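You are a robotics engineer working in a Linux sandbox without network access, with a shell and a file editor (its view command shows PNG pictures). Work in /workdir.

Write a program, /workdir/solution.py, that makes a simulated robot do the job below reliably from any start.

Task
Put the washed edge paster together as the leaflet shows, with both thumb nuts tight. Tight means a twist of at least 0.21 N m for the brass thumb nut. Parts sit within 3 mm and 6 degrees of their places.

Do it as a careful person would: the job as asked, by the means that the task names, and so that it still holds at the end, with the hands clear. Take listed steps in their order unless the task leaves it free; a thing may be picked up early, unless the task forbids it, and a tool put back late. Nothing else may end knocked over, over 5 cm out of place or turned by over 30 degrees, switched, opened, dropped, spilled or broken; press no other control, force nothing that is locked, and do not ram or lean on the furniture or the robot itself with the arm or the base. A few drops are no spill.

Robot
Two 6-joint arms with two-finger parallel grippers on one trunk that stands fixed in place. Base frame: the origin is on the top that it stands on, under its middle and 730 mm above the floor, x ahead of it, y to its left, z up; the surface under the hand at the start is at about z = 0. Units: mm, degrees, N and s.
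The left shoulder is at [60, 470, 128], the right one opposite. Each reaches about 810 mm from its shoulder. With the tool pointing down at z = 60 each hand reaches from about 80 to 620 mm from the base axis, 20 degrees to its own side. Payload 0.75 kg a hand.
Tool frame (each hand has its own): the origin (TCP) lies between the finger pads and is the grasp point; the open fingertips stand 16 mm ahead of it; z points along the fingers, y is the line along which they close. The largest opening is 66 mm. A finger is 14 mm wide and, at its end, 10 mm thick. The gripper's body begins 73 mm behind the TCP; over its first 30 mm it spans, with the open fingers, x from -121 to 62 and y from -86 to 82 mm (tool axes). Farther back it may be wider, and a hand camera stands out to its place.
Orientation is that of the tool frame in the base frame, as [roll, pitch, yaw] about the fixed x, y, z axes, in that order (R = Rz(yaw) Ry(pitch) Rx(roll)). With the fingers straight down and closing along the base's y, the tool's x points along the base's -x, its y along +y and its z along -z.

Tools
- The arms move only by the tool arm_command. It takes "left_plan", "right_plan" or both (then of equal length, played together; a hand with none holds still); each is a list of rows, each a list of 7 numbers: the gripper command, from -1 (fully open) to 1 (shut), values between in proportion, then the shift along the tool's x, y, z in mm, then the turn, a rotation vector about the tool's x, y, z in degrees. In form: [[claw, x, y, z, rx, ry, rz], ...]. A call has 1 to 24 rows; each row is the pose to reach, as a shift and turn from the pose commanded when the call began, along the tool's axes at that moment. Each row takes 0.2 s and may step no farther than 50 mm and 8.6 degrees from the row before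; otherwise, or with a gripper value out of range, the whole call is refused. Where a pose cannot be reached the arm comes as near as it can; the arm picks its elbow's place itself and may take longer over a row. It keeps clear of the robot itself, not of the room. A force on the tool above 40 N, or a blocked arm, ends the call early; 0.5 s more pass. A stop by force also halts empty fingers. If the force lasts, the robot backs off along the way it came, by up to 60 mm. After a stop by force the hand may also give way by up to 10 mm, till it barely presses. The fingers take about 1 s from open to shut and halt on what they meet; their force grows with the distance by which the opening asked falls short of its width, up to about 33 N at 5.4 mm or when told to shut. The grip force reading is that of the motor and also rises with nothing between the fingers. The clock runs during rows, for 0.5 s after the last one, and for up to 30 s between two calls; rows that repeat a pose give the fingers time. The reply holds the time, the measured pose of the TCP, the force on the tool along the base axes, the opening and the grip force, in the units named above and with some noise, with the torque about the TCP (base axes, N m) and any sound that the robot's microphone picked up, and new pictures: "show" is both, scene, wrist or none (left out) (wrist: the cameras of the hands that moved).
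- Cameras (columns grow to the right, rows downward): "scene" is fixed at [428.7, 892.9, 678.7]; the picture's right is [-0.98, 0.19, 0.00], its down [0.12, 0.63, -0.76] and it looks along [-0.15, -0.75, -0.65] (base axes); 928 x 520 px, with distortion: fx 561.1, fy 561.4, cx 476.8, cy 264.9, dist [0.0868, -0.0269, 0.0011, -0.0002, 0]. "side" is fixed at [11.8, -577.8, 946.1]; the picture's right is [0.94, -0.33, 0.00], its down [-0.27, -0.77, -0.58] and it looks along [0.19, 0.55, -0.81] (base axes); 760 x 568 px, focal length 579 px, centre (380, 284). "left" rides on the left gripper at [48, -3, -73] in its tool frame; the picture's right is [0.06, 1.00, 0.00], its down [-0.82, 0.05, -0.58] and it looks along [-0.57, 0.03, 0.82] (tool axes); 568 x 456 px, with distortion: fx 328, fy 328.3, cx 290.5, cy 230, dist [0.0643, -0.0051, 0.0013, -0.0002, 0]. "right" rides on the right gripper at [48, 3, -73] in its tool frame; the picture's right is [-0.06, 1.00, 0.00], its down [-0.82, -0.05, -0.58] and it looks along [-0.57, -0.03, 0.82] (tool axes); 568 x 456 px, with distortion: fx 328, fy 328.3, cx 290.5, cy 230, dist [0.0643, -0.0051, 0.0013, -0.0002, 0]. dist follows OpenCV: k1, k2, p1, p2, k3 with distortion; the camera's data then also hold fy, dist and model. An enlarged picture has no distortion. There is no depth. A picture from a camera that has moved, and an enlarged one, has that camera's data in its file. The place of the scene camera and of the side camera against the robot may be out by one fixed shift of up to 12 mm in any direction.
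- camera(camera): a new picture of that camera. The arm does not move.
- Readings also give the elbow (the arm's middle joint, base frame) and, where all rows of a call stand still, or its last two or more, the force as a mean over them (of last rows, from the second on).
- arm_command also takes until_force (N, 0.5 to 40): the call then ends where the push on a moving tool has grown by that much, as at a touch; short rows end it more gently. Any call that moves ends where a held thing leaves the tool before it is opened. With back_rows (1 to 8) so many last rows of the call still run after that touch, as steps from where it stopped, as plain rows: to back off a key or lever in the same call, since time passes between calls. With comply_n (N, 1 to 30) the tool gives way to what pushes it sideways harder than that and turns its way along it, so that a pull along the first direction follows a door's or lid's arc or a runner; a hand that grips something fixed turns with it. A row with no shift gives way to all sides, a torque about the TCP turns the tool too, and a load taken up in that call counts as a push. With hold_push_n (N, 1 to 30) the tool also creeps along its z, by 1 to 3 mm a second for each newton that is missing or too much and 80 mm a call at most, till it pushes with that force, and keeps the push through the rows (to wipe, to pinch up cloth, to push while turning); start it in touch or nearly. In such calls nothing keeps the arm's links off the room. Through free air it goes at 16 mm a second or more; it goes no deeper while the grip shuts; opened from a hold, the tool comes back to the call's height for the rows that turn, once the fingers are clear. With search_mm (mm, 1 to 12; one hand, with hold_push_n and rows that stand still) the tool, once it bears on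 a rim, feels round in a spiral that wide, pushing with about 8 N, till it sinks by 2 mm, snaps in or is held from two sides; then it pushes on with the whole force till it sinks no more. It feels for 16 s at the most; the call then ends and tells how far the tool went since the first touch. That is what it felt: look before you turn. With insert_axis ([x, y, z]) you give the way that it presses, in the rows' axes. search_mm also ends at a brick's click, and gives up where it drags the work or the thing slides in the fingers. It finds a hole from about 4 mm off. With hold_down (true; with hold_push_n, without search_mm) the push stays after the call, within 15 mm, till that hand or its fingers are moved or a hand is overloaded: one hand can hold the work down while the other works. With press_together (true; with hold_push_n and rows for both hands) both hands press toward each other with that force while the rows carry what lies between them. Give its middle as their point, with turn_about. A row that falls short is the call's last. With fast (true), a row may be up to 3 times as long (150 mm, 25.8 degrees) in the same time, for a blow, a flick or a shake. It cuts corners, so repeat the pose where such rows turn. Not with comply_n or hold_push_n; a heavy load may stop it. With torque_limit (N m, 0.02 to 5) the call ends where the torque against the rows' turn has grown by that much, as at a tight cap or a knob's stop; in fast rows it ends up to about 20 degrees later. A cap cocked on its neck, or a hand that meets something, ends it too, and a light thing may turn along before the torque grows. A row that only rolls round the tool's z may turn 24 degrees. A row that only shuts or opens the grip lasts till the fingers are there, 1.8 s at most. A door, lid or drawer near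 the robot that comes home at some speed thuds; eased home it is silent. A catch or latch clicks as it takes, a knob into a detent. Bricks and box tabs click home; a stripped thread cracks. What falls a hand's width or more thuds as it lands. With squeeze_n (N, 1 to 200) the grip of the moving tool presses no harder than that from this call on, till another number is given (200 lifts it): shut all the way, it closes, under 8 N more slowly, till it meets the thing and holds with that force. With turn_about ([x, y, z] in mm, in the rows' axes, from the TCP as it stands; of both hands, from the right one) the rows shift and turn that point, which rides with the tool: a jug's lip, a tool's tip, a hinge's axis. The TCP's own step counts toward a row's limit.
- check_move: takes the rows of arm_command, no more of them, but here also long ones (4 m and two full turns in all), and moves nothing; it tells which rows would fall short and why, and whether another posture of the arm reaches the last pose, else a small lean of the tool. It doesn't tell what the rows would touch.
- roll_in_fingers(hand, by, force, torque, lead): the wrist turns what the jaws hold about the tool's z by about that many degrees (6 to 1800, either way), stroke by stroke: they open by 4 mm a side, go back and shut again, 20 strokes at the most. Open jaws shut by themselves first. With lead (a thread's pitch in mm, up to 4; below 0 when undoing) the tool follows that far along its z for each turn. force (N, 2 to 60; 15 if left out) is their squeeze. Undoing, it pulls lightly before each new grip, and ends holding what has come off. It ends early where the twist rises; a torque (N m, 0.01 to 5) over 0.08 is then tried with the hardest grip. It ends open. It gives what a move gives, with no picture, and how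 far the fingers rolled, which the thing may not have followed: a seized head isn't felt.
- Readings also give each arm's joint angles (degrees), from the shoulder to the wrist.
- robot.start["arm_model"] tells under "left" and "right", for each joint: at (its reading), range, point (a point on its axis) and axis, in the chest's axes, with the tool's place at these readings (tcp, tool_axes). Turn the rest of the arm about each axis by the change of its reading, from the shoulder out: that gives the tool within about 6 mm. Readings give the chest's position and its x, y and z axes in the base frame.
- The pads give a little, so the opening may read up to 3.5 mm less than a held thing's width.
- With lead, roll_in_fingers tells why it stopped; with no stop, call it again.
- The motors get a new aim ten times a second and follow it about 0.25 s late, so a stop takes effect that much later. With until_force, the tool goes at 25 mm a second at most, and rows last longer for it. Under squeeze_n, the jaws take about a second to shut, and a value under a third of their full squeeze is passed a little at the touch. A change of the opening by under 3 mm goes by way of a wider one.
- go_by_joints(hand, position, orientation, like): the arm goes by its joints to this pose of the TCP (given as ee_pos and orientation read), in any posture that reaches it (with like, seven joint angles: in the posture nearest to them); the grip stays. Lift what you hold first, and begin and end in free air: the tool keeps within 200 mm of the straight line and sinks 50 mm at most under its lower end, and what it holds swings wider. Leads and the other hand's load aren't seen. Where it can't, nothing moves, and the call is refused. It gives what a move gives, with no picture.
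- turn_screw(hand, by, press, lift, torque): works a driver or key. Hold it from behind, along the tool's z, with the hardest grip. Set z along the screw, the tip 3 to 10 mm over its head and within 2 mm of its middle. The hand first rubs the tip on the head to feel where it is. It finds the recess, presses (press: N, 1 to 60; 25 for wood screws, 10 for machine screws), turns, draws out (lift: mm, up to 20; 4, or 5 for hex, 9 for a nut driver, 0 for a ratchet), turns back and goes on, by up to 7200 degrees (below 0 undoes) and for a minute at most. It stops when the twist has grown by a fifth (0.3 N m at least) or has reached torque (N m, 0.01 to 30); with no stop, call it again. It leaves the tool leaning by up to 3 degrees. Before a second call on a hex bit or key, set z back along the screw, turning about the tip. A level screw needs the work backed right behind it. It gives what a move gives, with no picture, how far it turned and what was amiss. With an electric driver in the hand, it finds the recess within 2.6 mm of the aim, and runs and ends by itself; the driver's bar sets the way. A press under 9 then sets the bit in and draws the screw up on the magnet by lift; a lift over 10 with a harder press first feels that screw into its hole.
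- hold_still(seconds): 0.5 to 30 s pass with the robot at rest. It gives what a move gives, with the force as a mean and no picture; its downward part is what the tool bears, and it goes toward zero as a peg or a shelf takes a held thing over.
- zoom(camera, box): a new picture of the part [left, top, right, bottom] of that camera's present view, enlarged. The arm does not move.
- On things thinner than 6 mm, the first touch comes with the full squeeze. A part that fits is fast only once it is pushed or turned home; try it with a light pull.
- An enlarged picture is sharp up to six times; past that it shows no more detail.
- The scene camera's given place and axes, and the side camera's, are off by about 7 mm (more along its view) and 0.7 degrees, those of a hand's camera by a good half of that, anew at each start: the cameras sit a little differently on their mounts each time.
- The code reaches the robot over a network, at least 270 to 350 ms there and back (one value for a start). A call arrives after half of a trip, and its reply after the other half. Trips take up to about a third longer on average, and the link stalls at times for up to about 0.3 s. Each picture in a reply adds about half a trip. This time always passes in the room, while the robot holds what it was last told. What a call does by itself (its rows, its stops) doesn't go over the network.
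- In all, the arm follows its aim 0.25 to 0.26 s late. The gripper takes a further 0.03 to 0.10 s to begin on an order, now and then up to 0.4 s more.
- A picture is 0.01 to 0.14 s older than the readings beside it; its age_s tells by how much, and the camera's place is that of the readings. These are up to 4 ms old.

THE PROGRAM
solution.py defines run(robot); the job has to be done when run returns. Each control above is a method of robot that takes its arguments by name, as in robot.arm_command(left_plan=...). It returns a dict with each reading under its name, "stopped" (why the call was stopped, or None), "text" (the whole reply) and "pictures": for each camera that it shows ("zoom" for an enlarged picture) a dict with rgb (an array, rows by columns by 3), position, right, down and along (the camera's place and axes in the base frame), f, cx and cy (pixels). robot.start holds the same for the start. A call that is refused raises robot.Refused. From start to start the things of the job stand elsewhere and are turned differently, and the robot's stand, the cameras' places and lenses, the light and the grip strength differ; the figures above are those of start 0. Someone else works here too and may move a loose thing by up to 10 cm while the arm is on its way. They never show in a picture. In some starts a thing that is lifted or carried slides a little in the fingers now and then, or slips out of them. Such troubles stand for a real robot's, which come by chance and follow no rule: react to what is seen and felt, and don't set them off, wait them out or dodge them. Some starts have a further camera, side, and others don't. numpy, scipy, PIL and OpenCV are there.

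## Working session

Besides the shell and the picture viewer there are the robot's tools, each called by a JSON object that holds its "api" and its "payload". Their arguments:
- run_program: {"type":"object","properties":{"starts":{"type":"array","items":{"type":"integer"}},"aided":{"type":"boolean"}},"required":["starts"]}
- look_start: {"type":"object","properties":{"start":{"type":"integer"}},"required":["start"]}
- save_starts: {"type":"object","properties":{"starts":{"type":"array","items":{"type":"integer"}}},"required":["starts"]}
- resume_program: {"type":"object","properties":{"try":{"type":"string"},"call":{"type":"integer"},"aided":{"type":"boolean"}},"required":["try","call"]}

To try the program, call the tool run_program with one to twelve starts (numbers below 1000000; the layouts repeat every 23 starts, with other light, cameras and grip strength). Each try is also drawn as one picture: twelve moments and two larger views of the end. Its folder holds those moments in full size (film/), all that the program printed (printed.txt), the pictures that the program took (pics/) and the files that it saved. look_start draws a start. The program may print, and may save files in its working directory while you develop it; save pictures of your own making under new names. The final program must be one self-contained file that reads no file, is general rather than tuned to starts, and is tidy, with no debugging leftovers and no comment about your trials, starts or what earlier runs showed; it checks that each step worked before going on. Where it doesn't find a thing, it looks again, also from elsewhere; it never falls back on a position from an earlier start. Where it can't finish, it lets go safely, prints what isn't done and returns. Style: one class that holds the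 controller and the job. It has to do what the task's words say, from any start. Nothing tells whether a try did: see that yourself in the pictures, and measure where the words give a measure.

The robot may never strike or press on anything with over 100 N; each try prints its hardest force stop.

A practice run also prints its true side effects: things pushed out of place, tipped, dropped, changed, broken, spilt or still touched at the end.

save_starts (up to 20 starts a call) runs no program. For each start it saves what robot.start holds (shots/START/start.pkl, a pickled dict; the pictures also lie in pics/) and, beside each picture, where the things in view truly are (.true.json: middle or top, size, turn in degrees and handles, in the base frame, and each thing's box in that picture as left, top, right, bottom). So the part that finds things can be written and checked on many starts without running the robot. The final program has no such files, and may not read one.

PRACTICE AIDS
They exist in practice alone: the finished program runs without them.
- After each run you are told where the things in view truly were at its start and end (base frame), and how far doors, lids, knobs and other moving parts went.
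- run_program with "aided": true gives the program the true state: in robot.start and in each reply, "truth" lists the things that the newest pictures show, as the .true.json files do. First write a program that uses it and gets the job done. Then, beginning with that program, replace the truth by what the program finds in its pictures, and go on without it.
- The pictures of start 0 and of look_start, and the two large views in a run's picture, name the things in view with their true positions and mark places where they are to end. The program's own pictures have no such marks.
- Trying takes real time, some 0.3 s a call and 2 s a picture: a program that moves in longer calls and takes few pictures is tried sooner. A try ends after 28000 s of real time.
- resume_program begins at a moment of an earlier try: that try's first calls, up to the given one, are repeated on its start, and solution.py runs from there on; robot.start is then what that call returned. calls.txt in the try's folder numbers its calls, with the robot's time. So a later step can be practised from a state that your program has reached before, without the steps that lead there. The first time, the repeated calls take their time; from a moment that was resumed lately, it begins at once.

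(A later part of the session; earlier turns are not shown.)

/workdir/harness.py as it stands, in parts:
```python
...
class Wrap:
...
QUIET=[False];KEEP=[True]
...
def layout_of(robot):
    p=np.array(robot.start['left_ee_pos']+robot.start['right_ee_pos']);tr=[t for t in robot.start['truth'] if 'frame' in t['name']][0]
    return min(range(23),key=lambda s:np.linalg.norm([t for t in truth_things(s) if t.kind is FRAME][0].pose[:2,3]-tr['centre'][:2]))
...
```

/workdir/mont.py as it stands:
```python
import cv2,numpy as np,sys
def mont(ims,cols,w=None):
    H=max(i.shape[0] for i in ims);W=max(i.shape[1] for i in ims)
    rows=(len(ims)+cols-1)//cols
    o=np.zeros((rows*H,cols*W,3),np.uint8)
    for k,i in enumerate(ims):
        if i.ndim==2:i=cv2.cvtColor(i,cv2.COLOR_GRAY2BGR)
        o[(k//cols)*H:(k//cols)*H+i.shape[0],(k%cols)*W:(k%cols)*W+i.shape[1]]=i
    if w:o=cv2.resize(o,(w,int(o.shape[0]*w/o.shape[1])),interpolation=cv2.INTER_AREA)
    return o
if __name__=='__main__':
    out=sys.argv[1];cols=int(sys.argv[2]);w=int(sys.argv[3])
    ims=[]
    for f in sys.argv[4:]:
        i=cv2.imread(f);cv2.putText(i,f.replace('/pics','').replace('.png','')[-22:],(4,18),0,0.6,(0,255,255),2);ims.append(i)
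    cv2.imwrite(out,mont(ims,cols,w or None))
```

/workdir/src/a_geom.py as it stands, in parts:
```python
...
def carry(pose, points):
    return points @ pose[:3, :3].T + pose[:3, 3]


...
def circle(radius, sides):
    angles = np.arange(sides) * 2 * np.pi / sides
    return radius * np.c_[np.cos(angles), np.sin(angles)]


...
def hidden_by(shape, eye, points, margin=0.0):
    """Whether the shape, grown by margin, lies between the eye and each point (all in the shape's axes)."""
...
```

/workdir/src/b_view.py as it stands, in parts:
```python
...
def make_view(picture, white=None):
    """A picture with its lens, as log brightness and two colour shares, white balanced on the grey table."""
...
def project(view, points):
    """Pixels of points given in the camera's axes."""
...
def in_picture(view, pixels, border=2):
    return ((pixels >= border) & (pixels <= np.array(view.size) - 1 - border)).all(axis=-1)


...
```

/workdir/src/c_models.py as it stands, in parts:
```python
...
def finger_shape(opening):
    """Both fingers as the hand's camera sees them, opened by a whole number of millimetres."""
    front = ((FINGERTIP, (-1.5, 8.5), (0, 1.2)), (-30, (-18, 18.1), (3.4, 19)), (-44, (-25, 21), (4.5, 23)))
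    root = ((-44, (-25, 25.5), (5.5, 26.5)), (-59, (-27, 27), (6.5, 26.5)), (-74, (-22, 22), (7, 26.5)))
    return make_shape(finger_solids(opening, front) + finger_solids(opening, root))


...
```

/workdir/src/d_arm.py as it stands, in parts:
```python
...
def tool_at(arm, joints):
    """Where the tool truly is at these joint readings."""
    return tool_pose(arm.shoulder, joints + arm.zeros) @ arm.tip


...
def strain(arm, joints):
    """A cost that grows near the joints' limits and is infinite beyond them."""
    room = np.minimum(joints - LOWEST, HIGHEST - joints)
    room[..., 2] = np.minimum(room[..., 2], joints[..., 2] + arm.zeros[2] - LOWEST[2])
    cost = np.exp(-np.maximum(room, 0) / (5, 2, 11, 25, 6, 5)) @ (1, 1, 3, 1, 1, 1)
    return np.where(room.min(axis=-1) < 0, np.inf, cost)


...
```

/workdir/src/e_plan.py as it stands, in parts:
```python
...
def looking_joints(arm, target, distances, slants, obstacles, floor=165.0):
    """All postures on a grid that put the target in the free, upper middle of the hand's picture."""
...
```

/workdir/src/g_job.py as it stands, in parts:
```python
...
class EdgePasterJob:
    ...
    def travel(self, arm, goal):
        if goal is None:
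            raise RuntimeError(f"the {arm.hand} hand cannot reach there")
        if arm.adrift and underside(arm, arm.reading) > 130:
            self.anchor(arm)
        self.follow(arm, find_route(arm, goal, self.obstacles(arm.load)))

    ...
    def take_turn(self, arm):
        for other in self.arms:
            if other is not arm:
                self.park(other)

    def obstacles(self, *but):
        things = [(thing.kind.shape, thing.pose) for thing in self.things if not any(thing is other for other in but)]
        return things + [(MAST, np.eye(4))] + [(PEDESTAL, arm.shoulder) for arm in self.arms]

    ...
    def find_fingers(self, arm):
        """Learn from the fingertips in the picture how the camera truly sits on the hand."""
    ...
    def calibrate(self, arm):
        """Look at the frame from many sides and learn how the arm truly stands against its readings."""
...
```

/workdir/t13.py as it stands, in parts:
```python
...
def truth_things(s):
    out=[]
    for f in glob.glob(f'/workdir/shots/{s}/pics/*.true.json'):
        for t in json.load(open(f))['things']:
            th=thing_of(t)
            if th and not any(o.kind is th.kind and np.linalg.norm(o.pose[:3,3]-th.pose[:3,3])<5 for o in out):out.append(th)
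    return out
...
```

View /workdir/start0/pics/000_scene.png

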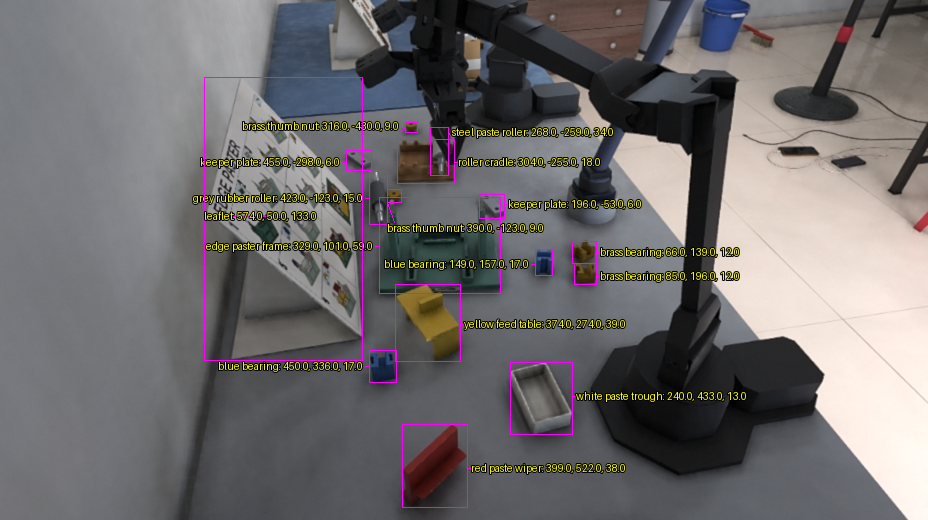

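```bash
cd /workdir; ls runs; ls shots/0/pics; ls v | head -50; ls runs/014_start1 | head -30; ls runs/014_start1/pics | head; grep -e '---' lay.txt
```

```text
003_start8
004_start8
005_start1
006_start1
006_start22
006_start7
007_start1
007_start22
007_start7
008_start1
009_start1
010_start1
011_start1
012_start1
012_start7
013_start1
014_start1
015_start1
016_start1
017_start1
018_start1
019_start1
020_start1
021_start1
022_start1
023_start1
000_left.json
000_left.png
000_left.true.json
000_right.json
000_right.png
000_right.true.json
000_scene.json
000_scene.png
000_scene.true.json
000_side.json
000_side.png
000_side.true.json
a.jpg
a.png
b.jpg
b.png
c.jpg
c.png
cal.pkl
fd.pkl
p0.txt
calls.txt
film
film.png
fit001.jpg
fit001.pkl
fit002.jpg
fit002.pkl
fit003.jpg
fit003.pkl
fit004.jpg
fit004.pkl
fit005.jpg
fit005.pkl
fit006.jpg
fit006.pkl
fit007.jpg
fit007.pkl
fit008.jpg
fit008.pkl
fit009.jpg
fit009.pkl
fit010.jpg
fit010.pkl
fit011.jpg
fit011.pkl
fit012.jpg
fit012.pkl
fit013.jpg
fit013.pkl
fit014.jpg
141_left.json
141_left.png
144_right.json
144_right.png
153_right.json
153_right.png
159_right.json
159_right.png
167_right.json
167_right.png
--- 0 ['scene', 'right', 'left', 'side'] [316.2, 157.0, 269.2] [278.5, -73.5, 268.2] [0.1, -0.2, 128.0] [60.0, 470.0, 0.0] [428.7 892.9 678.7] [  11.8 -577.8  946.1]
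--- 1 ['scene', 'right', 'left', 'side'] [307.3, 174.3, 268.9] [279.6, -72.4, 268.5] [-0.1, -0.0, 128.1] [60.0, 470.0, 0.0] [-277.9 1127.4 1314.4] [ -24.9   71.5 1068.9]
--- 2 ['scene', 'right', 'left', 'side'] [319.8, 149.9, 268.7] [259.2, -125.6, 293.4] [0.1, 0.0, 127.8] [60.0, 470.0, 0.0] [ 291.3 -868.1  692. ] [  30.1   21.4 1179. ]
--- 3 ['scene', 'right', 'left', 'side'] [300.2, 470.2, 325.5] [240.7, -342.4, 372.0] [-0.0, 0.1, 127.9] [60.0, 470.0, 0.0] [-266.9  515.8  947.6] [-148.6 -418.  1508.2]
--- 4 ['scene', 'right', 'left', 'side'] [396.4, 470.9, 263.5] [335.1, -250.0, 269.7] [-0.1, 0.2, 128.1] [60.0, 470.0, 0.0] [-233.5  531.1  962.4] [-319.7  190.3 1468.9]
--- 5 ['scene', 'right', 'left', 'side'] [299.7, 470.8, 311.1] [304.6, -287.5, 313.8] [0.1, 0.0, 127.9] [60.0, 470.0, 0.0] [-149.5  522.6 1065.5] [ -64.2 -257.5 1244.2]
--- 6 ['scene', 'right', 'left', 'side'] [320.5, 149.1, 267.9] [330.0, -123.9, 266.9] [-0.2, -0.0, 127.9] [60.0, 470.0, 0.0] [-324.1 -654.7 1201.3] [ -26.4  -47.1 1141.8]
--- 7 ['scene', 'right', 'left', 'side'] [296.6, 192.4, 268.3] [339.2, -97.8, 267.3] [0.1, -0.1, 128.1] [60.0, 470.0, 0.0] [  8.7 632.  962.1] [ 612.   -76.8 1518.5]
--- 8 ['scene', 'right', 'left', 'side'] [300.2, 470.3, 324.8] [300.2, -470.6, 320.7] [-0.2, -0.2, 128.1] [60.0, 470.0, 0.0] [-302.9  509.6  880. ] [-128.5 -186.  1172. ]
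--- 9 ['scene', 'right', 'left', 'side'] [396.7, 471.2, 295.1] [299.7, -186.6, 300.4] [-0.1, 0.1, 127.9] [60.0, 470.0, 0.0] [ 22.7 484.8 999.3] [  13.2 -227.4 1145.1]
--- 10 ['scene', 'right', 'left', 'side'] [300.0, 470.8, 306.8] [328.7, -343.6, 311.9] [0.2, -0.0, 128.0] [60.0, 470.0, 0.0] [-173.5 -461.5  902.6] [ 320.8   84.6 1131.2]
--- 11 ['scene', 'right', 'left', 'side'] [302.6, 182.3, 269.6] [284.2, -53.3, 268.4] [-0.1, 0.1, 128.1] [60.0, 470.0, 0.0] [-322.2 -547.1  693.9] [-183.7 -264.6 1392.4]
--- 12 ['scene', 'right', 'left', 'side'] [397.1, 469.8, 300.2] [341.3, -370.9, 305.6] [0.0, -0.0, 128.1] [60.0, 470.0, 0.0] [-120.   480.4  978.4] [ -17.1 -210.9 1095.3]
--- 13 ['scene', 'right', 'left', 'side'] [314.0, 161.6, 269.1] [326.0, -135.2, 269.0] [-0.0, -0.2, 128.1] [60.0, 470.0, 0.0] [-473.   816.   907.7] [ -87.5   62.6 1472.4]
--- 14 ['scene', 'right', 'left', 'side'] [316.0, 157.5, 268.7] [307.3, -174.1, 269.4] [-0.2, 0.1, 128.1] [60.0, 470.0, 0.0] [-462.2  810.4 1519.1] [  73.4  153.1 1121.4]
--- 15 ['scene', 'right', 'left', 'side'] [283.1, 53.1, 268.1] [330.4, -256.2, 269.6] [0.0, -0.0, 128.0] [60.0, 470.0, 0.0] [-120.   729.5 1289.9] [ 187.3 -100.3 1538.8]
--- 16 ['scene', 'right', 'left', 'side'] [284.5, 210.9, 320.9] [280.5, -66.7, 267.1] [0.0, -0.1, 127.9] [60.0, 470.0, 0.0] [-108.6  904.5 1079.7] [ 476.3  -12.9 1496.4]
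--- 17 ['scene', 'right', 'left', 'side'] [300.6, 469.8, 324.6] [315.6, -274.3, 329.9] [-0.0, -0.1, 128.1] [60.0, 470.0, 0.0] [-518.4  751.  1106.8] [   7.5  308.3 1175.2]
--- 18 ['scene', 'right', 'left', 'side'] [327.1, 132.9, 268.3] [310.7, -166.2, 269.6] [-0.1, 0.1, 127.9] [60.0, 470.0, 0.0] [-365.2  500.6  775.8] [  12.4  155.6 1139.5]
--- 19 ['scene', 'right', 'left', 'side'] [396.4, 469.7, 264.6] [362.2, -326.1, 270.2] [-0.0, 0.1, 128.0] [60.0, 470.0, 0.0] [-232.6  423.2 1028.9] [  -4.3 -370.8 1191.4]
--- 20 ['scene', 'right', 'left', 'side'] [309.6, 170.2, 268.9] [268.5, -105.9, 303.5] [0.1, -0.1, 128.1] [60.0, 470.0, 0.0] [ 319.   297.7 1511.4] [  37.  -113.8 1173.1]
--- 21 ['scene', 'right', 'left', 'side'] [304.1, 180.5, 269.2] [279.9, -68.9, 268.6] [0.0, 0.1, 128.0] [60.0, 470.0, 0.0] [ 330.2 -228.8 1557.6] [ -36.6  485.7 1016.9]
--- 22 ['scene', 'right', 'left', 'side'] [317.0, 155.7, 267.9] [332.4, -117.0, 267.5] [0.1, 0.0, 128.2] [60.0, 470.0, 0.0] [ -55.8 -727.7 1151. ] [  68.7  -41.8 1084.5]
```

```bash
cd /workdir; cat > t18.py <<'E'
exec(open('/workdir/t13.py').read().split("if __name__")[0])
st=pickle.load(open('shots/0/start.pkl','rb'));job=EdgePasterJob(Record(start=st))
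v=make_view(st['pictures']['left'])
gx,gy=np.meshgrid(np.arange(-100,700,4.),np.arange(-760,760,4.),indexing='ij');P=np.c_[gx.ravel(),gy.ravel(),0*gx.ravel()+5]
cov=np.zeros(len(P))
for arm,s in zip(job.arms,(1,-1)):
  for tx,ty in [(110,170),(380,90),(450,370),(290,540),(250,300)]:
    J=np.array(looking_joints(arm,np.array([tx,ty*s,0.]),(410,),(0,10,20),job.obstacles(),285))
    cams=[tool_at(arm,j)@arm.mount for j in J]
    cost=strain(arm,J)+np.array([np.linalg.norm(c[:2,3]-(tx,ty*s))/150 for c in cams])+np.abs(J[:,5])/200
    k=np.argmin(cost);j=J[k];c=cams[k];print(arm.hand,tx,ty,len(J),j.round(),c[:3,3].round(),cost[k].round(2))
    q=carry(inv(c),P);ok=in_picture(v,project(v,q),10)&(q[:,2]>0)&(np.hypot(q[:,0],q[:,1])<1.3*q[:,2])
    T=tool_at(arm,j);ok[ok]=~hidden_by(finger_shape(66),carry(inv(T),c[:3,3]),carry(inv(T),P[ok]),1.)
    ok&=np.linalg.norm(P-c[:3,3],axis=1)<520
    cov+=ok
im=cv2.applyColorMap((cov.reshape(gx.shape)*40).clip(0,255).astype(np.uint8),cv2.COLORMAP_JET);im[cov.reshape(gx.shape)==0]=0
im=cv2.resize(im,None,fx=2.5,fy=2.5,interpolation=0)
for s in range(23):
    for t in truth_things(s):
        p=t.pose[:3,3];cv2.circle(im,(int((p[1]+760)/1.6),int((p[0]+100)/1.6)),2,(255,255,255),-1)
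cv2.imwrite('v/a.png',im[::-1,::-1])
E
python3 t18.py
```

```text
left 110 170 133 [-63. -12.  87. -22. 103. -95.] [110. 170. 410.] 0.56
left 380 90 46 [-35.   9.  66. -25.  94. -94.] [344. 152. 404.] 1.06
left 450 370 96 [ -1.   9.  62. -22. 107. -95.] [450. 370. 410.] 0.68
left 290 540 135 [ 39. -21.  95. -22. 108. -84.] [290. 540. 410.] 0.55
left 250 300 138 [-21. -18.  93. -22. 107. -84.] [250. 300. 410.] 0.55
right 110 170 133 [ 63. -12.  87.  22. 102.  95.] [ 110. -170.  410.] 0.55
right 380 90 46 [35.  8. 66. 25. 93. 94.] [ 344. -152.  404.] 1.05
right 450 370 97 [  2.   9.  63.  22. 107.  95.] [ 450. -370.  410.] 0.67
right 290 540 136 [-39. -21.  95.  22. 108.  84.] [ 290. -540.  410.] 0.55
right 250 300 138 [ 21. -18.  93.  22. 107.  84.] [ 250. -300.  410.] 0.54
```

View /workdir/v/a.png

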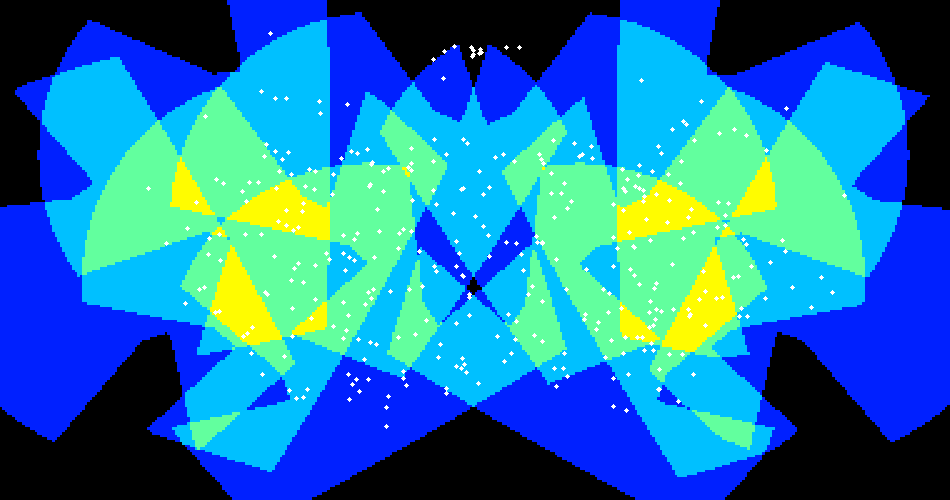

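```bash
cd /workdir; cat > solution.py <<'E'
exec(open('/workdir/harness.py').read())
import io,contextlib
def run(robot):
    QUIET[0]=True
    job=EdgePasterJob(Wrap(robot));lay=layout_of(robot);job.things=truth_things(lay);job.frame=[t for t in job.things if t.kind is FRAME][0]
    shots=[];_look=job.look
    def look(arm):
        s=_look(arm);p=dict(job.robot.last['pictures'][arm.hand]);p['rgb']=cv2.imencode('.png',np.ascontiguousarray(p['rgb']))[1]
        shots.append((arm.hand,s.joints,[a.reading.copy() for a in job.arms],p));return s
    job.look=look
    buf=io.StringIO()
    with contextlib.redirect_stdout(buf):
      for arm,s in zip(job.arms,(1,-1)):
        job.take_turn(arm);job.find_fingers(arm)
        for tx,ty in [(290,540),(450,370),(400,130),(290,0),(110,170),(230,300)]:
            J=np.array(looking_joints(arm,np.array([tx,ty*s,0.]),(410,),(0,10,20,30),job.obstacles(),285))
            cams=[tool_at(arm,j)@arm.mount for j in J]
            cost=strain(arm,J)+np.array([np.linalg.norm(c[:2,3]-(tx,ty*s))/150 for c in cams])+np.abs(J[:,5])/120
            job.travel(arm,J[np.argmin(cost)]);job.look(arm)
        job.calibrate(arm)
    open('log.txt','w').write(buf.getvalue())
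    pickle.dump((lay,shots,[dict(vars(a)) for a in job.arms]),open('survey.pkl','wb'))
E
```

```text
(no output)
```

{"api": "run_program", "payload": {"starts": [23,25,26,27,31,33,36,37], "aided": true}}

```text
start 23: the program ran to its end; ended at 133 s after 59 calls; force stops 0; side effects: none; picture: runs/024_start23/film.png
truly, at the start (base frame, mm): edge paster frame middle [329.0, 101.0, 59.0], turned 171.0 degrees; white paste trough middle [240.0, 433.0, 13.0], turned 95.0 degrees; brass bearing middle [66.0, 139.0, 12.0], turned -67.0 degrees; blue bearing middle [450.0, 336.0, 17.0], turned 89.0 degrees; keeper plate middle [196.0, -53.0, 6.0], turned 14.0 degrees; brass bearing middle [85.0, 196.0, 12.0], turned 81.0 degrees; blue bearing middle [149.0, 157.0, 17.0], turned 165.0 degrees; keeper plate middle [455.0, -298.0, 6.0], turned 29.0 degrees; steel paste roller middle [268.0, -259.0, 34.0], turned -99.0 degrees; grey rubber roller middle [423.0, -123.0, 15.0], turned 89.0 degrees; red paste wiper middle [399.0, 522.0, 38.0], turned -144.0 degrees; yellow feed table middle [374.0, 274.0, 39.0], turned -71.0 degrees; brass thumb nut middle [316.0, -430.0, 9.0], turned 77.0 degrees; brass thumb nut middle [390.0, -123.0, 9.0], turned -177.0 degrees; roller cradle middle [304.0, -255.0, 18.0], turned -99.0 degrees; leaflet middle [574.0, 50.0, 133.0], turned -90.0 degrees
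truly, at the end (base frame, mm): edge paster frame middle [329.0, 101.0, 59.0], turned 171.0 degrees; white paste trough middle [240.0, 433.0, 13.0], turned 95.0 degrees; brass bearing middle [66.0, 139.0, 12.0], turned -67.0 degrees; blue bearing middle [450.0, 336.0, 17.0], turned 89.0 degrees; keeper plate middle [196.0, -53.0, 6.0], turned 14.0 degrees; brass bearing middle [85.0, 196.0, 12.0], turned 81.0 degrees; blue bearing middle [149.0, 157.0, 17.0], turned 165.0 degrees; keeper plate middle [455.0, -298.0, 6.0], turned 29.0 degrees; steel paste roller middle [268.0, -259.0, 34.0], turned -99.0 degrees; grey rubber roller middle [423.0, -123.0, 15.0], turned 89.0 degrees; red paste wiper middle [399.0, 522.0, 38.0], turned -144.0 degrees; yellow feed table middle [374.0, 274.0, 39.0], turned -71.0 degrees; brass thumb nut middle [316.0, -430.0, 9.0], turned 77.0 degrees; brass thumb nut middle [390.0, -123.0, 9.0], turned -177.0 degrees; letter a block middle [273.0, 636.0, 14.0], turned -90.0 degrees; letter e block middle [205.0, 636.0, 14.0], turned -96.0 degrees

start 25: the program ran to its end; ended at 125 s after 59 calls; force stops 0; side effects: none; picture: runs/024_start25/film.png
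truly, at the start (base frame, mm): edge paster frame middle [359.0, 34.0, 59.0], turned 97.0 degrees; white paste trough middle [389.0, 228.0, 13.0], turned 122.0 degrees; brass bearing middle [229.0, 332.0, 12.0], turned -159.0 degrees; blue bearing middle [408.0, 361.0, 17.0], turned -89.0 degrees; keeper plate middle [284.0, -132.0, 6.0], turned -120.0 degrees; brass bearing middle [216.0, 210.0, 12.0], turned 4.0 degrees; blue bearing middle [113.0, 30.0, 17.0], turned -51.0 degrees; keeper plate middle [100.0, -246.0, 6.0], turned -83.0 degrees; steel paste roller middle [266.0, -376.0, 21.0], turned -91.0 degrees; grey rubber roller middle [501.0, -339.0, 15.0], turned 85.0 degrees; red paste wiper middle [195.0, 9.0, 38.0], turned -50.0 degrees; yellow feed table middle [513.0, 431.0, 39.0], turned 4.0 degrees; brass thumb nut middle [274.0, -221.0, 9.0], turned -38.0 degrees; brass thumb nut middle [375.0, -390.0, 9.0], turned 141.0 degrees; roller cradle middle [395.0, -270.0, 18.0], turned -90.0 degrees; leaflet middle [614.0, -8.0, 133.0], turned -88.0 degrees
truly, at the end (base frame, mm): edge paster frame middle [359.0, 34.0, 59.0], turned 97.0 degrees; white paste trough middle [389.0, 228.0, 13.0], turned 122.0 degrees; brass bearing middle [229.0, 332.0, 12.0], turned -159.0 degrees; blue bearing middle [408.0, 361.0, 17.0], turned -89.0 degrees; keeper plate middle [284.0, -132.0, 6.0], turned -120.0 degrees; brass bearing middle [216.0, 210.0, 12.0], turned 4.0 degrees; blue bearing middle [113.0, 30.0, 17.0], turned -51.0 degrees; keeper plate middle [100.0, -246.0, 6.0], turned -83.0 degrees; steel paste roller middle [266.0, -376.0, 21.0], turned -91.0 degrees; grey rubber roller middle [501.0, -339.0, 15.0], turned 85.0 degrees; red paste wiper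 middle [195.0, 9.0, 38.0], turned -50.0 degrees; yellow feed table middle [513.0, 431.0, 39.0], turned 4.0 degrees; brass thumb nut middle [274.0, -221.0, 9.0], turned -38.0 degrees; brass thumb nut middle [375.0, -390.0, 9.0], turned 141.0 degrees; roller cradle middle [395.0, -270.0, 18.0], turned -90.0 degrees; letter a block middle [323.0, 586.0, 14.0], turned -90.0 degrees

start 26: the program ran to its end; ended at 125 s after 59 calls; force stops 0; side effects: none; picture: runs/024_start26/film.png
truly, at the start (base frame, mm): edge paster frame middle [352.0, -127.0, 59.0], turned -91.0 degrees; white paste trough middle [153.0, -108.0, 13.0], turned -71.0 degrees; brass bearing middle [242.0, 84.0, 12.0], turned -27.0 degrees; blue bearing middle [78.0, 45.0, 17.0], turned -41.0 degrees; keeper plate middle [160.0, -260.0, 6.0], turned 82.0 degrees; brass bearing middle [288.0, 200.0, 12.0], turned -165.0 degrees; blue bearing middle [229.0, 9.0, 17.0], turned -44.0 degrees; keeper plate middle [194.0, -436.0, 6.0], turned -2.0 degrees; steel paste roller middle [296.0, -487.0, 21.0], turned 100.0 degrees; grey rubber roller middle [483.0, -434.0, 15.0], turned -93.0 degrees; red paste wiper middle [445.0, 308.0, 38.0], turned 25.0 degrees; yellow feed table middle [232.0, 335.0, 39.0], turned -111.0 degrees; brass thumb nut middle [204.0, -341.0, 9.0], turned -1.0 degrees; brass thumb nut middle [208.0, -539.0, 9.0], turned -155.0 degrees; letter a block middle [323.0, 486.0, 14.0], turned -90.0 degrees; letter e block middle [255.0, 486.0, 14.0], turned -96.0 degrees
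truly, at the end (base frame, mm): edge paster frame middle [352.0, -127.0, 59.0], turned -91.0 degrees; white paste trough middle [153.0, -108.0, 13.0], turned -71.0 degrees; brass bearing middle [242.0, 84.0, 12.0], turned -27.0 degrees; blue bearing middle [78.0, 45.0, 17.0], turned -41.0 degrees; keeper plate middle [160.0, -260.0, 6.0], turned 82.0 degrees; brass bearing middle [288.0, 200.0, 12.0], turned -165.0 degrees; blue bearing middle [229.0, 9.0, 17.0], turned -44.0 degrees; keeper plate middle [194.0, -436.0, 6.0], turned -2.0 degrees; steel paste roller middle [296.0, -487.0, 21.0], turned 100.0 degrees; grey rubber roller middle [483.0, -434.0, 15.0], turned -93.0 degrees; red paste wiper middle [445.0, 308.0, 38.0], turned 25.0 degrees; yellow feed table middle [232.0, 335.0, 39.0], turned -111.0 degrees; brass thumb nut middle [204.0, -341.0, 9.0], turned -1.0 degrees; brass thumb nut middle [208.0, -539.0, 9.0], turned -155.0 degrees; letter a block middle [323.0, 486.0, 14.0], turned -90.0 degrees; letter h block middle [323.0, 548.0, 14.0], turned -82.0 degrees

start 27: the program ran to its end; ended at 135 s after 61 calls; force stops 0; side effects: none; picture: runs/024_start27/film.png
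truly, at the start (base frame, mm): edge paster frame middle [229.0, -85.0, 59.0], turned -10.0 degrees; white paste trough middle [236.0, 163.0, 13.0], turned -57.0 degrees; brass bearing middle [221.0, 255.0, 12.0], turned 154.0 degrees; blue bearing middle [401.0, 169.0, 17.0], turned 99.0 degrees; keeper plate middle [76.0, -293.0, 6.0], turned 12.0 degrees; brass bearing middle [135.0, 358.0, 12.0], turned 158.0 degrees; blue bearing middle [18.0, 142.0, 17.0], turned -99.0 degrees; keeper plate middle [179.0, -369.0, 6.0], turned -115.0 degrees; steel paste roller middle [329.0, -359.0, 34.0], turned -87.0 degrees; grey rubber roller middle [390.0, -138.0, 15.0], turned -94.0 degrees; red paste wiper middle [373.0, 61.0, 38.0], turned 157.0 degrees; yellow feed table middle [346.0, 314.0, 39.0], turned 22.0 degrees; brass thumb nut middle [240.0, -508.0, 9.0], turned 97.0 degrees; brass thumb nut middle [151.0, -283.0, 9.0], turned -72.0 degrees; letter a block middle [273.0, 536.0, 14.0], turned -90.0 degrees; red lock key middle [345.0, 630.0, 12.0], turned -90.0 degrees
truly, at the end (base frame, mm): edge paster frame middle [229.0, -85.0, 59.0], turned -10.0 degrees; white paste trough middle [236.0, 163.0, 13.0], turned -57.0 degrees; brass bearing middle [221.0, 255.0, 12.0], turned 154.0 degrees; blue bearing middle [401.0, 169.0, 17.0], turned 99.0 degrees; keeper plate middle [76.0, -293.0, 6.0], turned 12.0 degrees; brass bearing middle [135.0, 358.0, 12.0], turned 158.0 degrees; blue bearing middle [18.0, 142.0, 17.0], turned -99.0 degrees; keeper plate middle [179.0, -369.0, 6.0], turned -115.0 degrees; steel paste roller middle [329.0, -359.0, 34.0], turned -87.0 degrees; grey rubber roller middle [390.0, -138.0, 15.0], turned -94.0 degrees; red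 paste wiper middle [373.0, 61.0, 38.0], turned 157.0 degrees; yellow feed table middle [346.0, 314.0, 39.0], turned 22.0 degrees; brass thumb nut middle [240.0, -508.0, 9.0], turned 97.0 degrees; brass thumb nut middle [151.0, -283.0, 9.0], turned -72.0 degrees; leaflet middle [561.0, 8.0, 133.0], turned -85.0 degrees; letter a block middle [273.0, 536.0, 14.0], turned -90.0 degrees

start 31: the program ran to its end; ended at 128 s after 61 calls; force stops 0; side effects: none; picture: runs/024_start31/film.png
truly, at the start (base frame, mm): edge paster frame middle [312.0, -100.0, 59.0], turned -90.0 degrees; white paste trough middle [302.0, 123.0, 13.0], turned -31.0 degrees; brass bearing middle [275.0, 255.0, 12.0], turned -107.0 degrees; blue bearing middle [532.0, 204.0, 17.0], turned 25.0 degrees; keeper plate middle [452.0, -45.0, 6.0], turned -49.0 degrees; brass bearing middle [395.0, 67.0, 12.0], turned -46.0 degrees; blue bearing middle [148.0, 55.0, 17.0], turned -172.0 degrees; keeper plate middle [466.0, -186.0, 6.0], turned -110.0 degrees; steel paste roller middle [131.0, -199.0, 21.0], turned 71.0 degrees; grey rubber roller middle [412.0, -244.0, 15.0], turned -180.0 degrees; red paste wiper middle [129.0, 339.0, 16.0], turned 180.0 degrees; yellow feed table middle [420.0, 293.0, 39.0], turned 113.0 degrees; brass thumb nut middle [256.0, -414.0, 9.0], turned -157.0 degrees; brass thumb nut middle [387.0, -592.0, 9.0], turned -22.0 degrees; roller cradle middle [395.0, -370.0, 18.0], turned -90.0 degrees; leaflet middle [624.0, -100.0, 133.0], turned -90.0 degrees
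truly, at the end (base frame, mm): edge paster frame middle [312.0, -100.0, 59.0], turned -90.0 degrees; white paste trough middle [302.0, 123.0, 13.0], turned -31.0 degrees; brass bearing middle [275.0, 255.0, 12.0], turned -107.0 degrees; blue bearing middle [532.0, 204.0, 17.0], turned 25.0 degrees; keeper plate middle [452.0, -45.0, 6.0], turned -49.0 degrees; brass bearing middle [395.0, 67.0, 12.0], turned -46.0 degrees; blue bearing middle [148.0, 55.0, 17.0], turned -172.0 degrees; keeper plate middle [466.0, -186.0, 6.0], turned -110.0 degrees; steel paste roller middle [131.0, -199.0, 21.0], turned 71.0 degrees; grey rubber roller middle [412.0, -244.0, 15.0], turned -180.0 degrees; red paste wiper middle [129.0, 339.0, 16.0], turned 180.0 degrees; yellow feed table middle [420.0, 293.0, 39.0], turned 113.0 degrees; brass thumb nut middle [256.0, -414.0, 9.0], turned -157.0 degrees; brass thumb nut middle [387.0, -592.0, 9.0], turned -22.0 degrees; letter a block middle [323.0, 486.0, 14.0], turned -90.0 degrees; letter h block middle [323.0, 548.0, 14.0], turned -82.0 degrees

start 33: the program ran to its end; ended at 134 s after 59 calls; force stops 0; side effects: none; picture: runs/024_start33/film.png
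truly, at the start (base frame, mm): edge paster frame middle [267.0, -78.0, 59.0], turned -85.0 degrees; white paste trough middle [271.0, 288.0, 13.0], turned 31.0 degrees; brass bearing middle [537.0, 248.0, 12.0], turned -97.0 degrees; blue bearing middle [135.0, -59.0, 17.0], turned -14.0 degrees; keeper plate middle [87.0, -6.0, 6.0], turned -8.0 degrees; brass bearing middle [62.0, 286.0, 12.0], turned 102.0 degrees; blue bearing middle [125.0, 177.0, 17.0], turned -142.0 degrees; keeper plate middle [179.0, -286.0, 6.0], turned -78.0 degrees; steel paste roller middle [343.0, -318.0, 34.0], turned -97.0 degrees; grey rubber roller middle [447.0, -189.0, 20.0], turned 90.0 degrees; red paste wiper middle [236.0, 105.0, 38.0], turned 100.0 degrees; yellow feed table middle [393.0, 146.0, 39.0], turned -104.0 degrees; brass thumb nut middle [94.0, -222.0, 9.0], turned 174.0 degrees; brass thumb nut middle [259.0, -255.0, 9.0], turned -147.0 degrees; letter a block middle [273.0, 536.0, 14.0], turned -90.0 degrees; letter e block middle [205.0, 536.0, 14.0], turned -96.0 degrees
truly, at the end (base frame, mm): edge paster frame middle [267.0, -78.0, 59.0], turned -85.0 degrees; white paste trough middle [271.0, 288.0, 13.0], turned 31.0 degrees; brass bearing middle [537.0, 248.0, 12.0], turned -97.0 degrees; blue bearing middle [135.0, -59.0, 17.0], turned -14.0 degrees; keeper plate middle [87.0, -6.0, 6.0], turned -8.0 degrees; brass bearing middle [62.0, 286.0, 12.0], turned 102.0 degrees; blue bearing middle [125.0, 177.0, 17.0], turned -142.0 degrees; keeper plate middle [179.0, -286.0, 6.0], turned -78.0 degrees; steel paste roller middle [343.0, -318.0, 34.0], turned -97.0 degrees; grey rubber roller middle [447.0, -189.0, 20.0], turned 90.0 degrees; red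 paste wiper middle [236.0, 105.0, 38.0], turned 100.0 degrees; yellow feed table middle [393.0, 146.0, 39.0], turned -104.0 degrees; brass thumb nut middle [94.0, -222.0, 9.0], turned 174.0 degrees; brass thumb nut middle [259.0, -255.0, 9.0], turned -147.0 degrees; letter a block middle [273.0, 536.0, 14.0], turned -90.0 degrees; letter h block middle [273.0, 598.0, 14.0], turned -82.0 degrees

start 36: the program ran to its end; ended at 134 s after 59 calls; force stops 0; side effects: none; picture: runs/024_start36/film.png
truly, at the start (base frame, mm): edge paster frame middle [323.0, -22.0, 59.0], turned -102.0 degrees; white paste trough middle [48.0, 142.0, 13.0], turned 63.0 degrees; brass bearing middle [402.0, 271.0, 12.0], turned -3.0 degrees; blue bearing middle [190.0, 262.0, 17.0], turned 46.0 degrees; keeper plate middle [184.0, -197.0, 6.0], turned 25.0 degrees; brass bearing middle [553.0, 341.0, 12.0], turned 111.0 degrees; blue bearing middle [335.0, 460.0, 17.0], turned 178.0 degrees; keeper plate middle [156.0, -65.0, 6.0], turned 162.0 degrees; steel paste roller middle [435.0, -286.0, 26.0], turned -14.0 degrees; grey rubber roller middle [258.0, -421.0, 15.0], turned 79.0 degrees; red paste wiper middle [326.0, 188.0, 38.0], turned -135.0 degrees; yellow feed table middle [325.0, 341.0, 39.0], turned 89.0 degrees; brass thumb nut middle [81.0, -130.0, 9.0], turned -101.0 degrees; brass thumb nut middle [197.0, -345.0, 9.0], turned -123.0 degrees; roller cradle middle [399.0, -264.0, 18.0], turned -92.0 degrees; leaflet middle [605.0, 66.0, 133.0], turned -90.0 degrees
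truly, at the end (base frame, mm): edge paster frame middle [323.0, -22.0, 59.0], turned -102.0 degrees; white paste trough middle [48.0, 142.0, 13.0], turned 63.0 degrees; brass bearing middle [402.0, 271.0, 12.0], turned -3.0 degrees; blue bearing middle [190.0, 262.0, 17.0], turned 46.0 degrees; keeper plate middle [184.0, -197.0, 6.0], turned 25.0 degrees; brass bearing middle [553.0, 341.0, 12.0], turned 111.0 degrees; blue bearing middle [335.0, 460.0, 17.0], turned 178.0 degrees; keeper plate middle [156.0, -65.0, 6.0], turned 162.0 degrees; steel paste roller middle [435.0, -286.0, 26.0], turned -14.0 degrees; grey rubber roller middle [258.0, -421.0, 15.0], turned 79.0 degrees; red paste wiper middle [326.0, 188.0, 38.0], turned -135.0 degrees; yellow feed table middle [325.0, 341.0, 39.0], turned 89.0 degrees; brass thumb nut middle [81.0, -130.0, 9.0], turned -101.0 degrees; brass thumb nut middle [197.0, -345.0, 9.0], turned -123.0 degrees; letter a block middle [323.0, 586.0, 14.0], turned -90.0 degrees; letter e block middle [255.0, 586.0, 14.0], turned -96.0 degrees

start 37: the program ran to its end; ended at 133 s after 59 calls; force stops 0; side effects: none; picture: runs/024_start37/film.png
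truly, at the start (base frame, mm): edge paster frame middle [400.0, -24.0, 59.0], turned 103.0 degrees; white paste trough middle [232.0, 171.0, 13.0], turned -117.0 degrees; brass bearing middle [446.0, 214.0, 12.0], turned 132.0 degrees; blue bearing middle [319.0, 424.0, 17.0], turned 5.0 degrees; keeper plate middle [241.0, -92.0, 6.0], turned -91.0 degrees; brass bearing middle [73.0, 185.0, 12.0], turned 58.0 degrees; blue bearing middle [127.0, 19.0, 17.0], turned -71.0 degrees; keeper plate middle [276.0, -316.0, 6.0], turned -12.0 degrees; steel paste roller middle [399.0, -267.0, 34.0], turned -101.0 degrees; grey rubber roller middle [247.0, -292.0, 15.0], turned 71.0 degrees; red paste wiper middle [122.0, -47.0, 38.0], turned 164.0 degrees; yellow feed table middle [408.0, 347.0, 39.0], turned -24.0 degrees; brass thumb nut middle [236.0, -147.0, 9.0], turned -133.0 degrees; brass thumb nut middle [222.0, -465.0, 9.0], turned 140.0 degrees; roller cradle middle [435.0, -264.0, 18.0], turned -101.0 degrees; leaflet middle [624.0, -50.0, 133.0], turned -90.0 degrees
truly, at the end (base frame, mm): edge paster frame middle [400.0, -24.0, 59.0], turned 103.0 degrees; white paste trough middle [232.0, 171.0, 13.0], turned -117.0 degrees; brass bearing middle [446.0, 214.0, 12.0], turned 132.0 degrees; blue bearing middle [319.0, 424.0, 17.0], turned 5.0 degrees; keeper plate middle [241.0, -92.0, 6.0], turned -91.0 degrees; brass bearing middle [73.0, 185.0, 12.0], turned 58.0 degrees; blue bearing middle [127.0, 19.0, 17.0], turned -71.0 degrees; keeper plate middle [276.0, -316.0, 6.0], turned -12.0 degrees; steel paste roller middle [399.0, -267.0, 34.0], turned -101.0 degrees; grey rubber roller middle [247.0, -292.0, 15.0], turned 71.0 degrees; red paste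 wiper middle [122.0, -47.0, 38.0], turned 164.0 degrees; yellow feed table middle [408.0, 347.0, 39.0], turned -24.0 degrees; brass thumb nut middle [236.0, -147.0, 9.0], turned -133.0 degrees; brass thumb nut middle [222.0, -465.0, 9.0], turned 140.0 degrees; letter a block middle [323.0, 536.0, 14.0], turned -90.0 degrees; letter e block middle [255.0, 536.0, 14.0], turned -96.0 degrees
```

```bash
cd /workdir; ls runs/024_start33/pics/*.png | head -40; python3 mont.py v/a.jpg 4 2000 $(ls runs/024_start33/pics/*.png | sed -n '2,7p;15,20p'); grep -h -o 'calibration: [0-9.]*' runs/024_*/log.txt | awk '{print $2}' | sort -n | tr '\n' ' '
```

```text
runs/024_start33/pics/000_left.png
runs/024_start33/pics/000_right.png
runs/024_start33/pics/000_scene.png
runs/024_start33/pics/000_side.png
runs/024_start33/pics/005_left.png
runs/024_start33/pics/009_left.png
runs/024_start33/pics/011_left.png
runs/024_start33/pics/014_left.png
runs/024_start33/pics/016_left.png
runs/024_start33/pics/019_left.png
runs/024_start33/pics/021_left.png
runs/024_start33/pics/024_left.png
runs/024_start33/pics/026_left.png
runs/024_start33/pics/029_left.png
runs/024_start33/pics/033_left.png
runs/024_start33/pics/036_left.png
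runs/024_start33/pics/038_left.png
runs/024_start33/pics/043_right.png
runs/024_start33/pics/046_right.png
runs/024_start33/pics/048_right.png
runs/024_start33/pics/051_right.png
runs/024_start33/pics/053_right.png
runs/024_start33/pics/056_right.png
runs/024_start33/pics/058_right.png
runs/024_start33/pics/061_right.png
runs/024_start33/pics/063_right.png
runs/024_start33/pics/066_right.png
runs/024_start33/pics/070_right.png
runs/024_start33/pics/073_right.png
runs/024_start33/pics/075_right.png
0.64 0.65 0.66 0.66 0.66 0.66 0.67 0.68 0.68 0.68 0.68 0.68 0.68 0.68 0.68 0.68 0.68 0.69 0.69 0.69 0.69 0.70 0.70 0.70 0.71 0.71 0.71 0.71 0.71 0.71 0.71 0.71 0.71 0.72 0.72 0.72 0.72 0.72 0.72 0.72 0.72 0.72 0.73 0.73 0.73 0.73 0.73 0.73 0.73 0.73 0.73 0.74 0.74 0.74 0.74 0.74 0.74 0.75 0.75 0.75 0.75 0.75 0.75 0.76 0.76 0.76 0.76 0.76 0.76 0.77 0.77 0.77 0.78 0.78 0.78 0.78 0.78 0.78 0.78 0.78 0.78 0.78 0.80 0.80 0.80 0.80 0.80 0.80 0.81 0.81 0.82 0.82 0.82 0.83 0.83 0.84 
```

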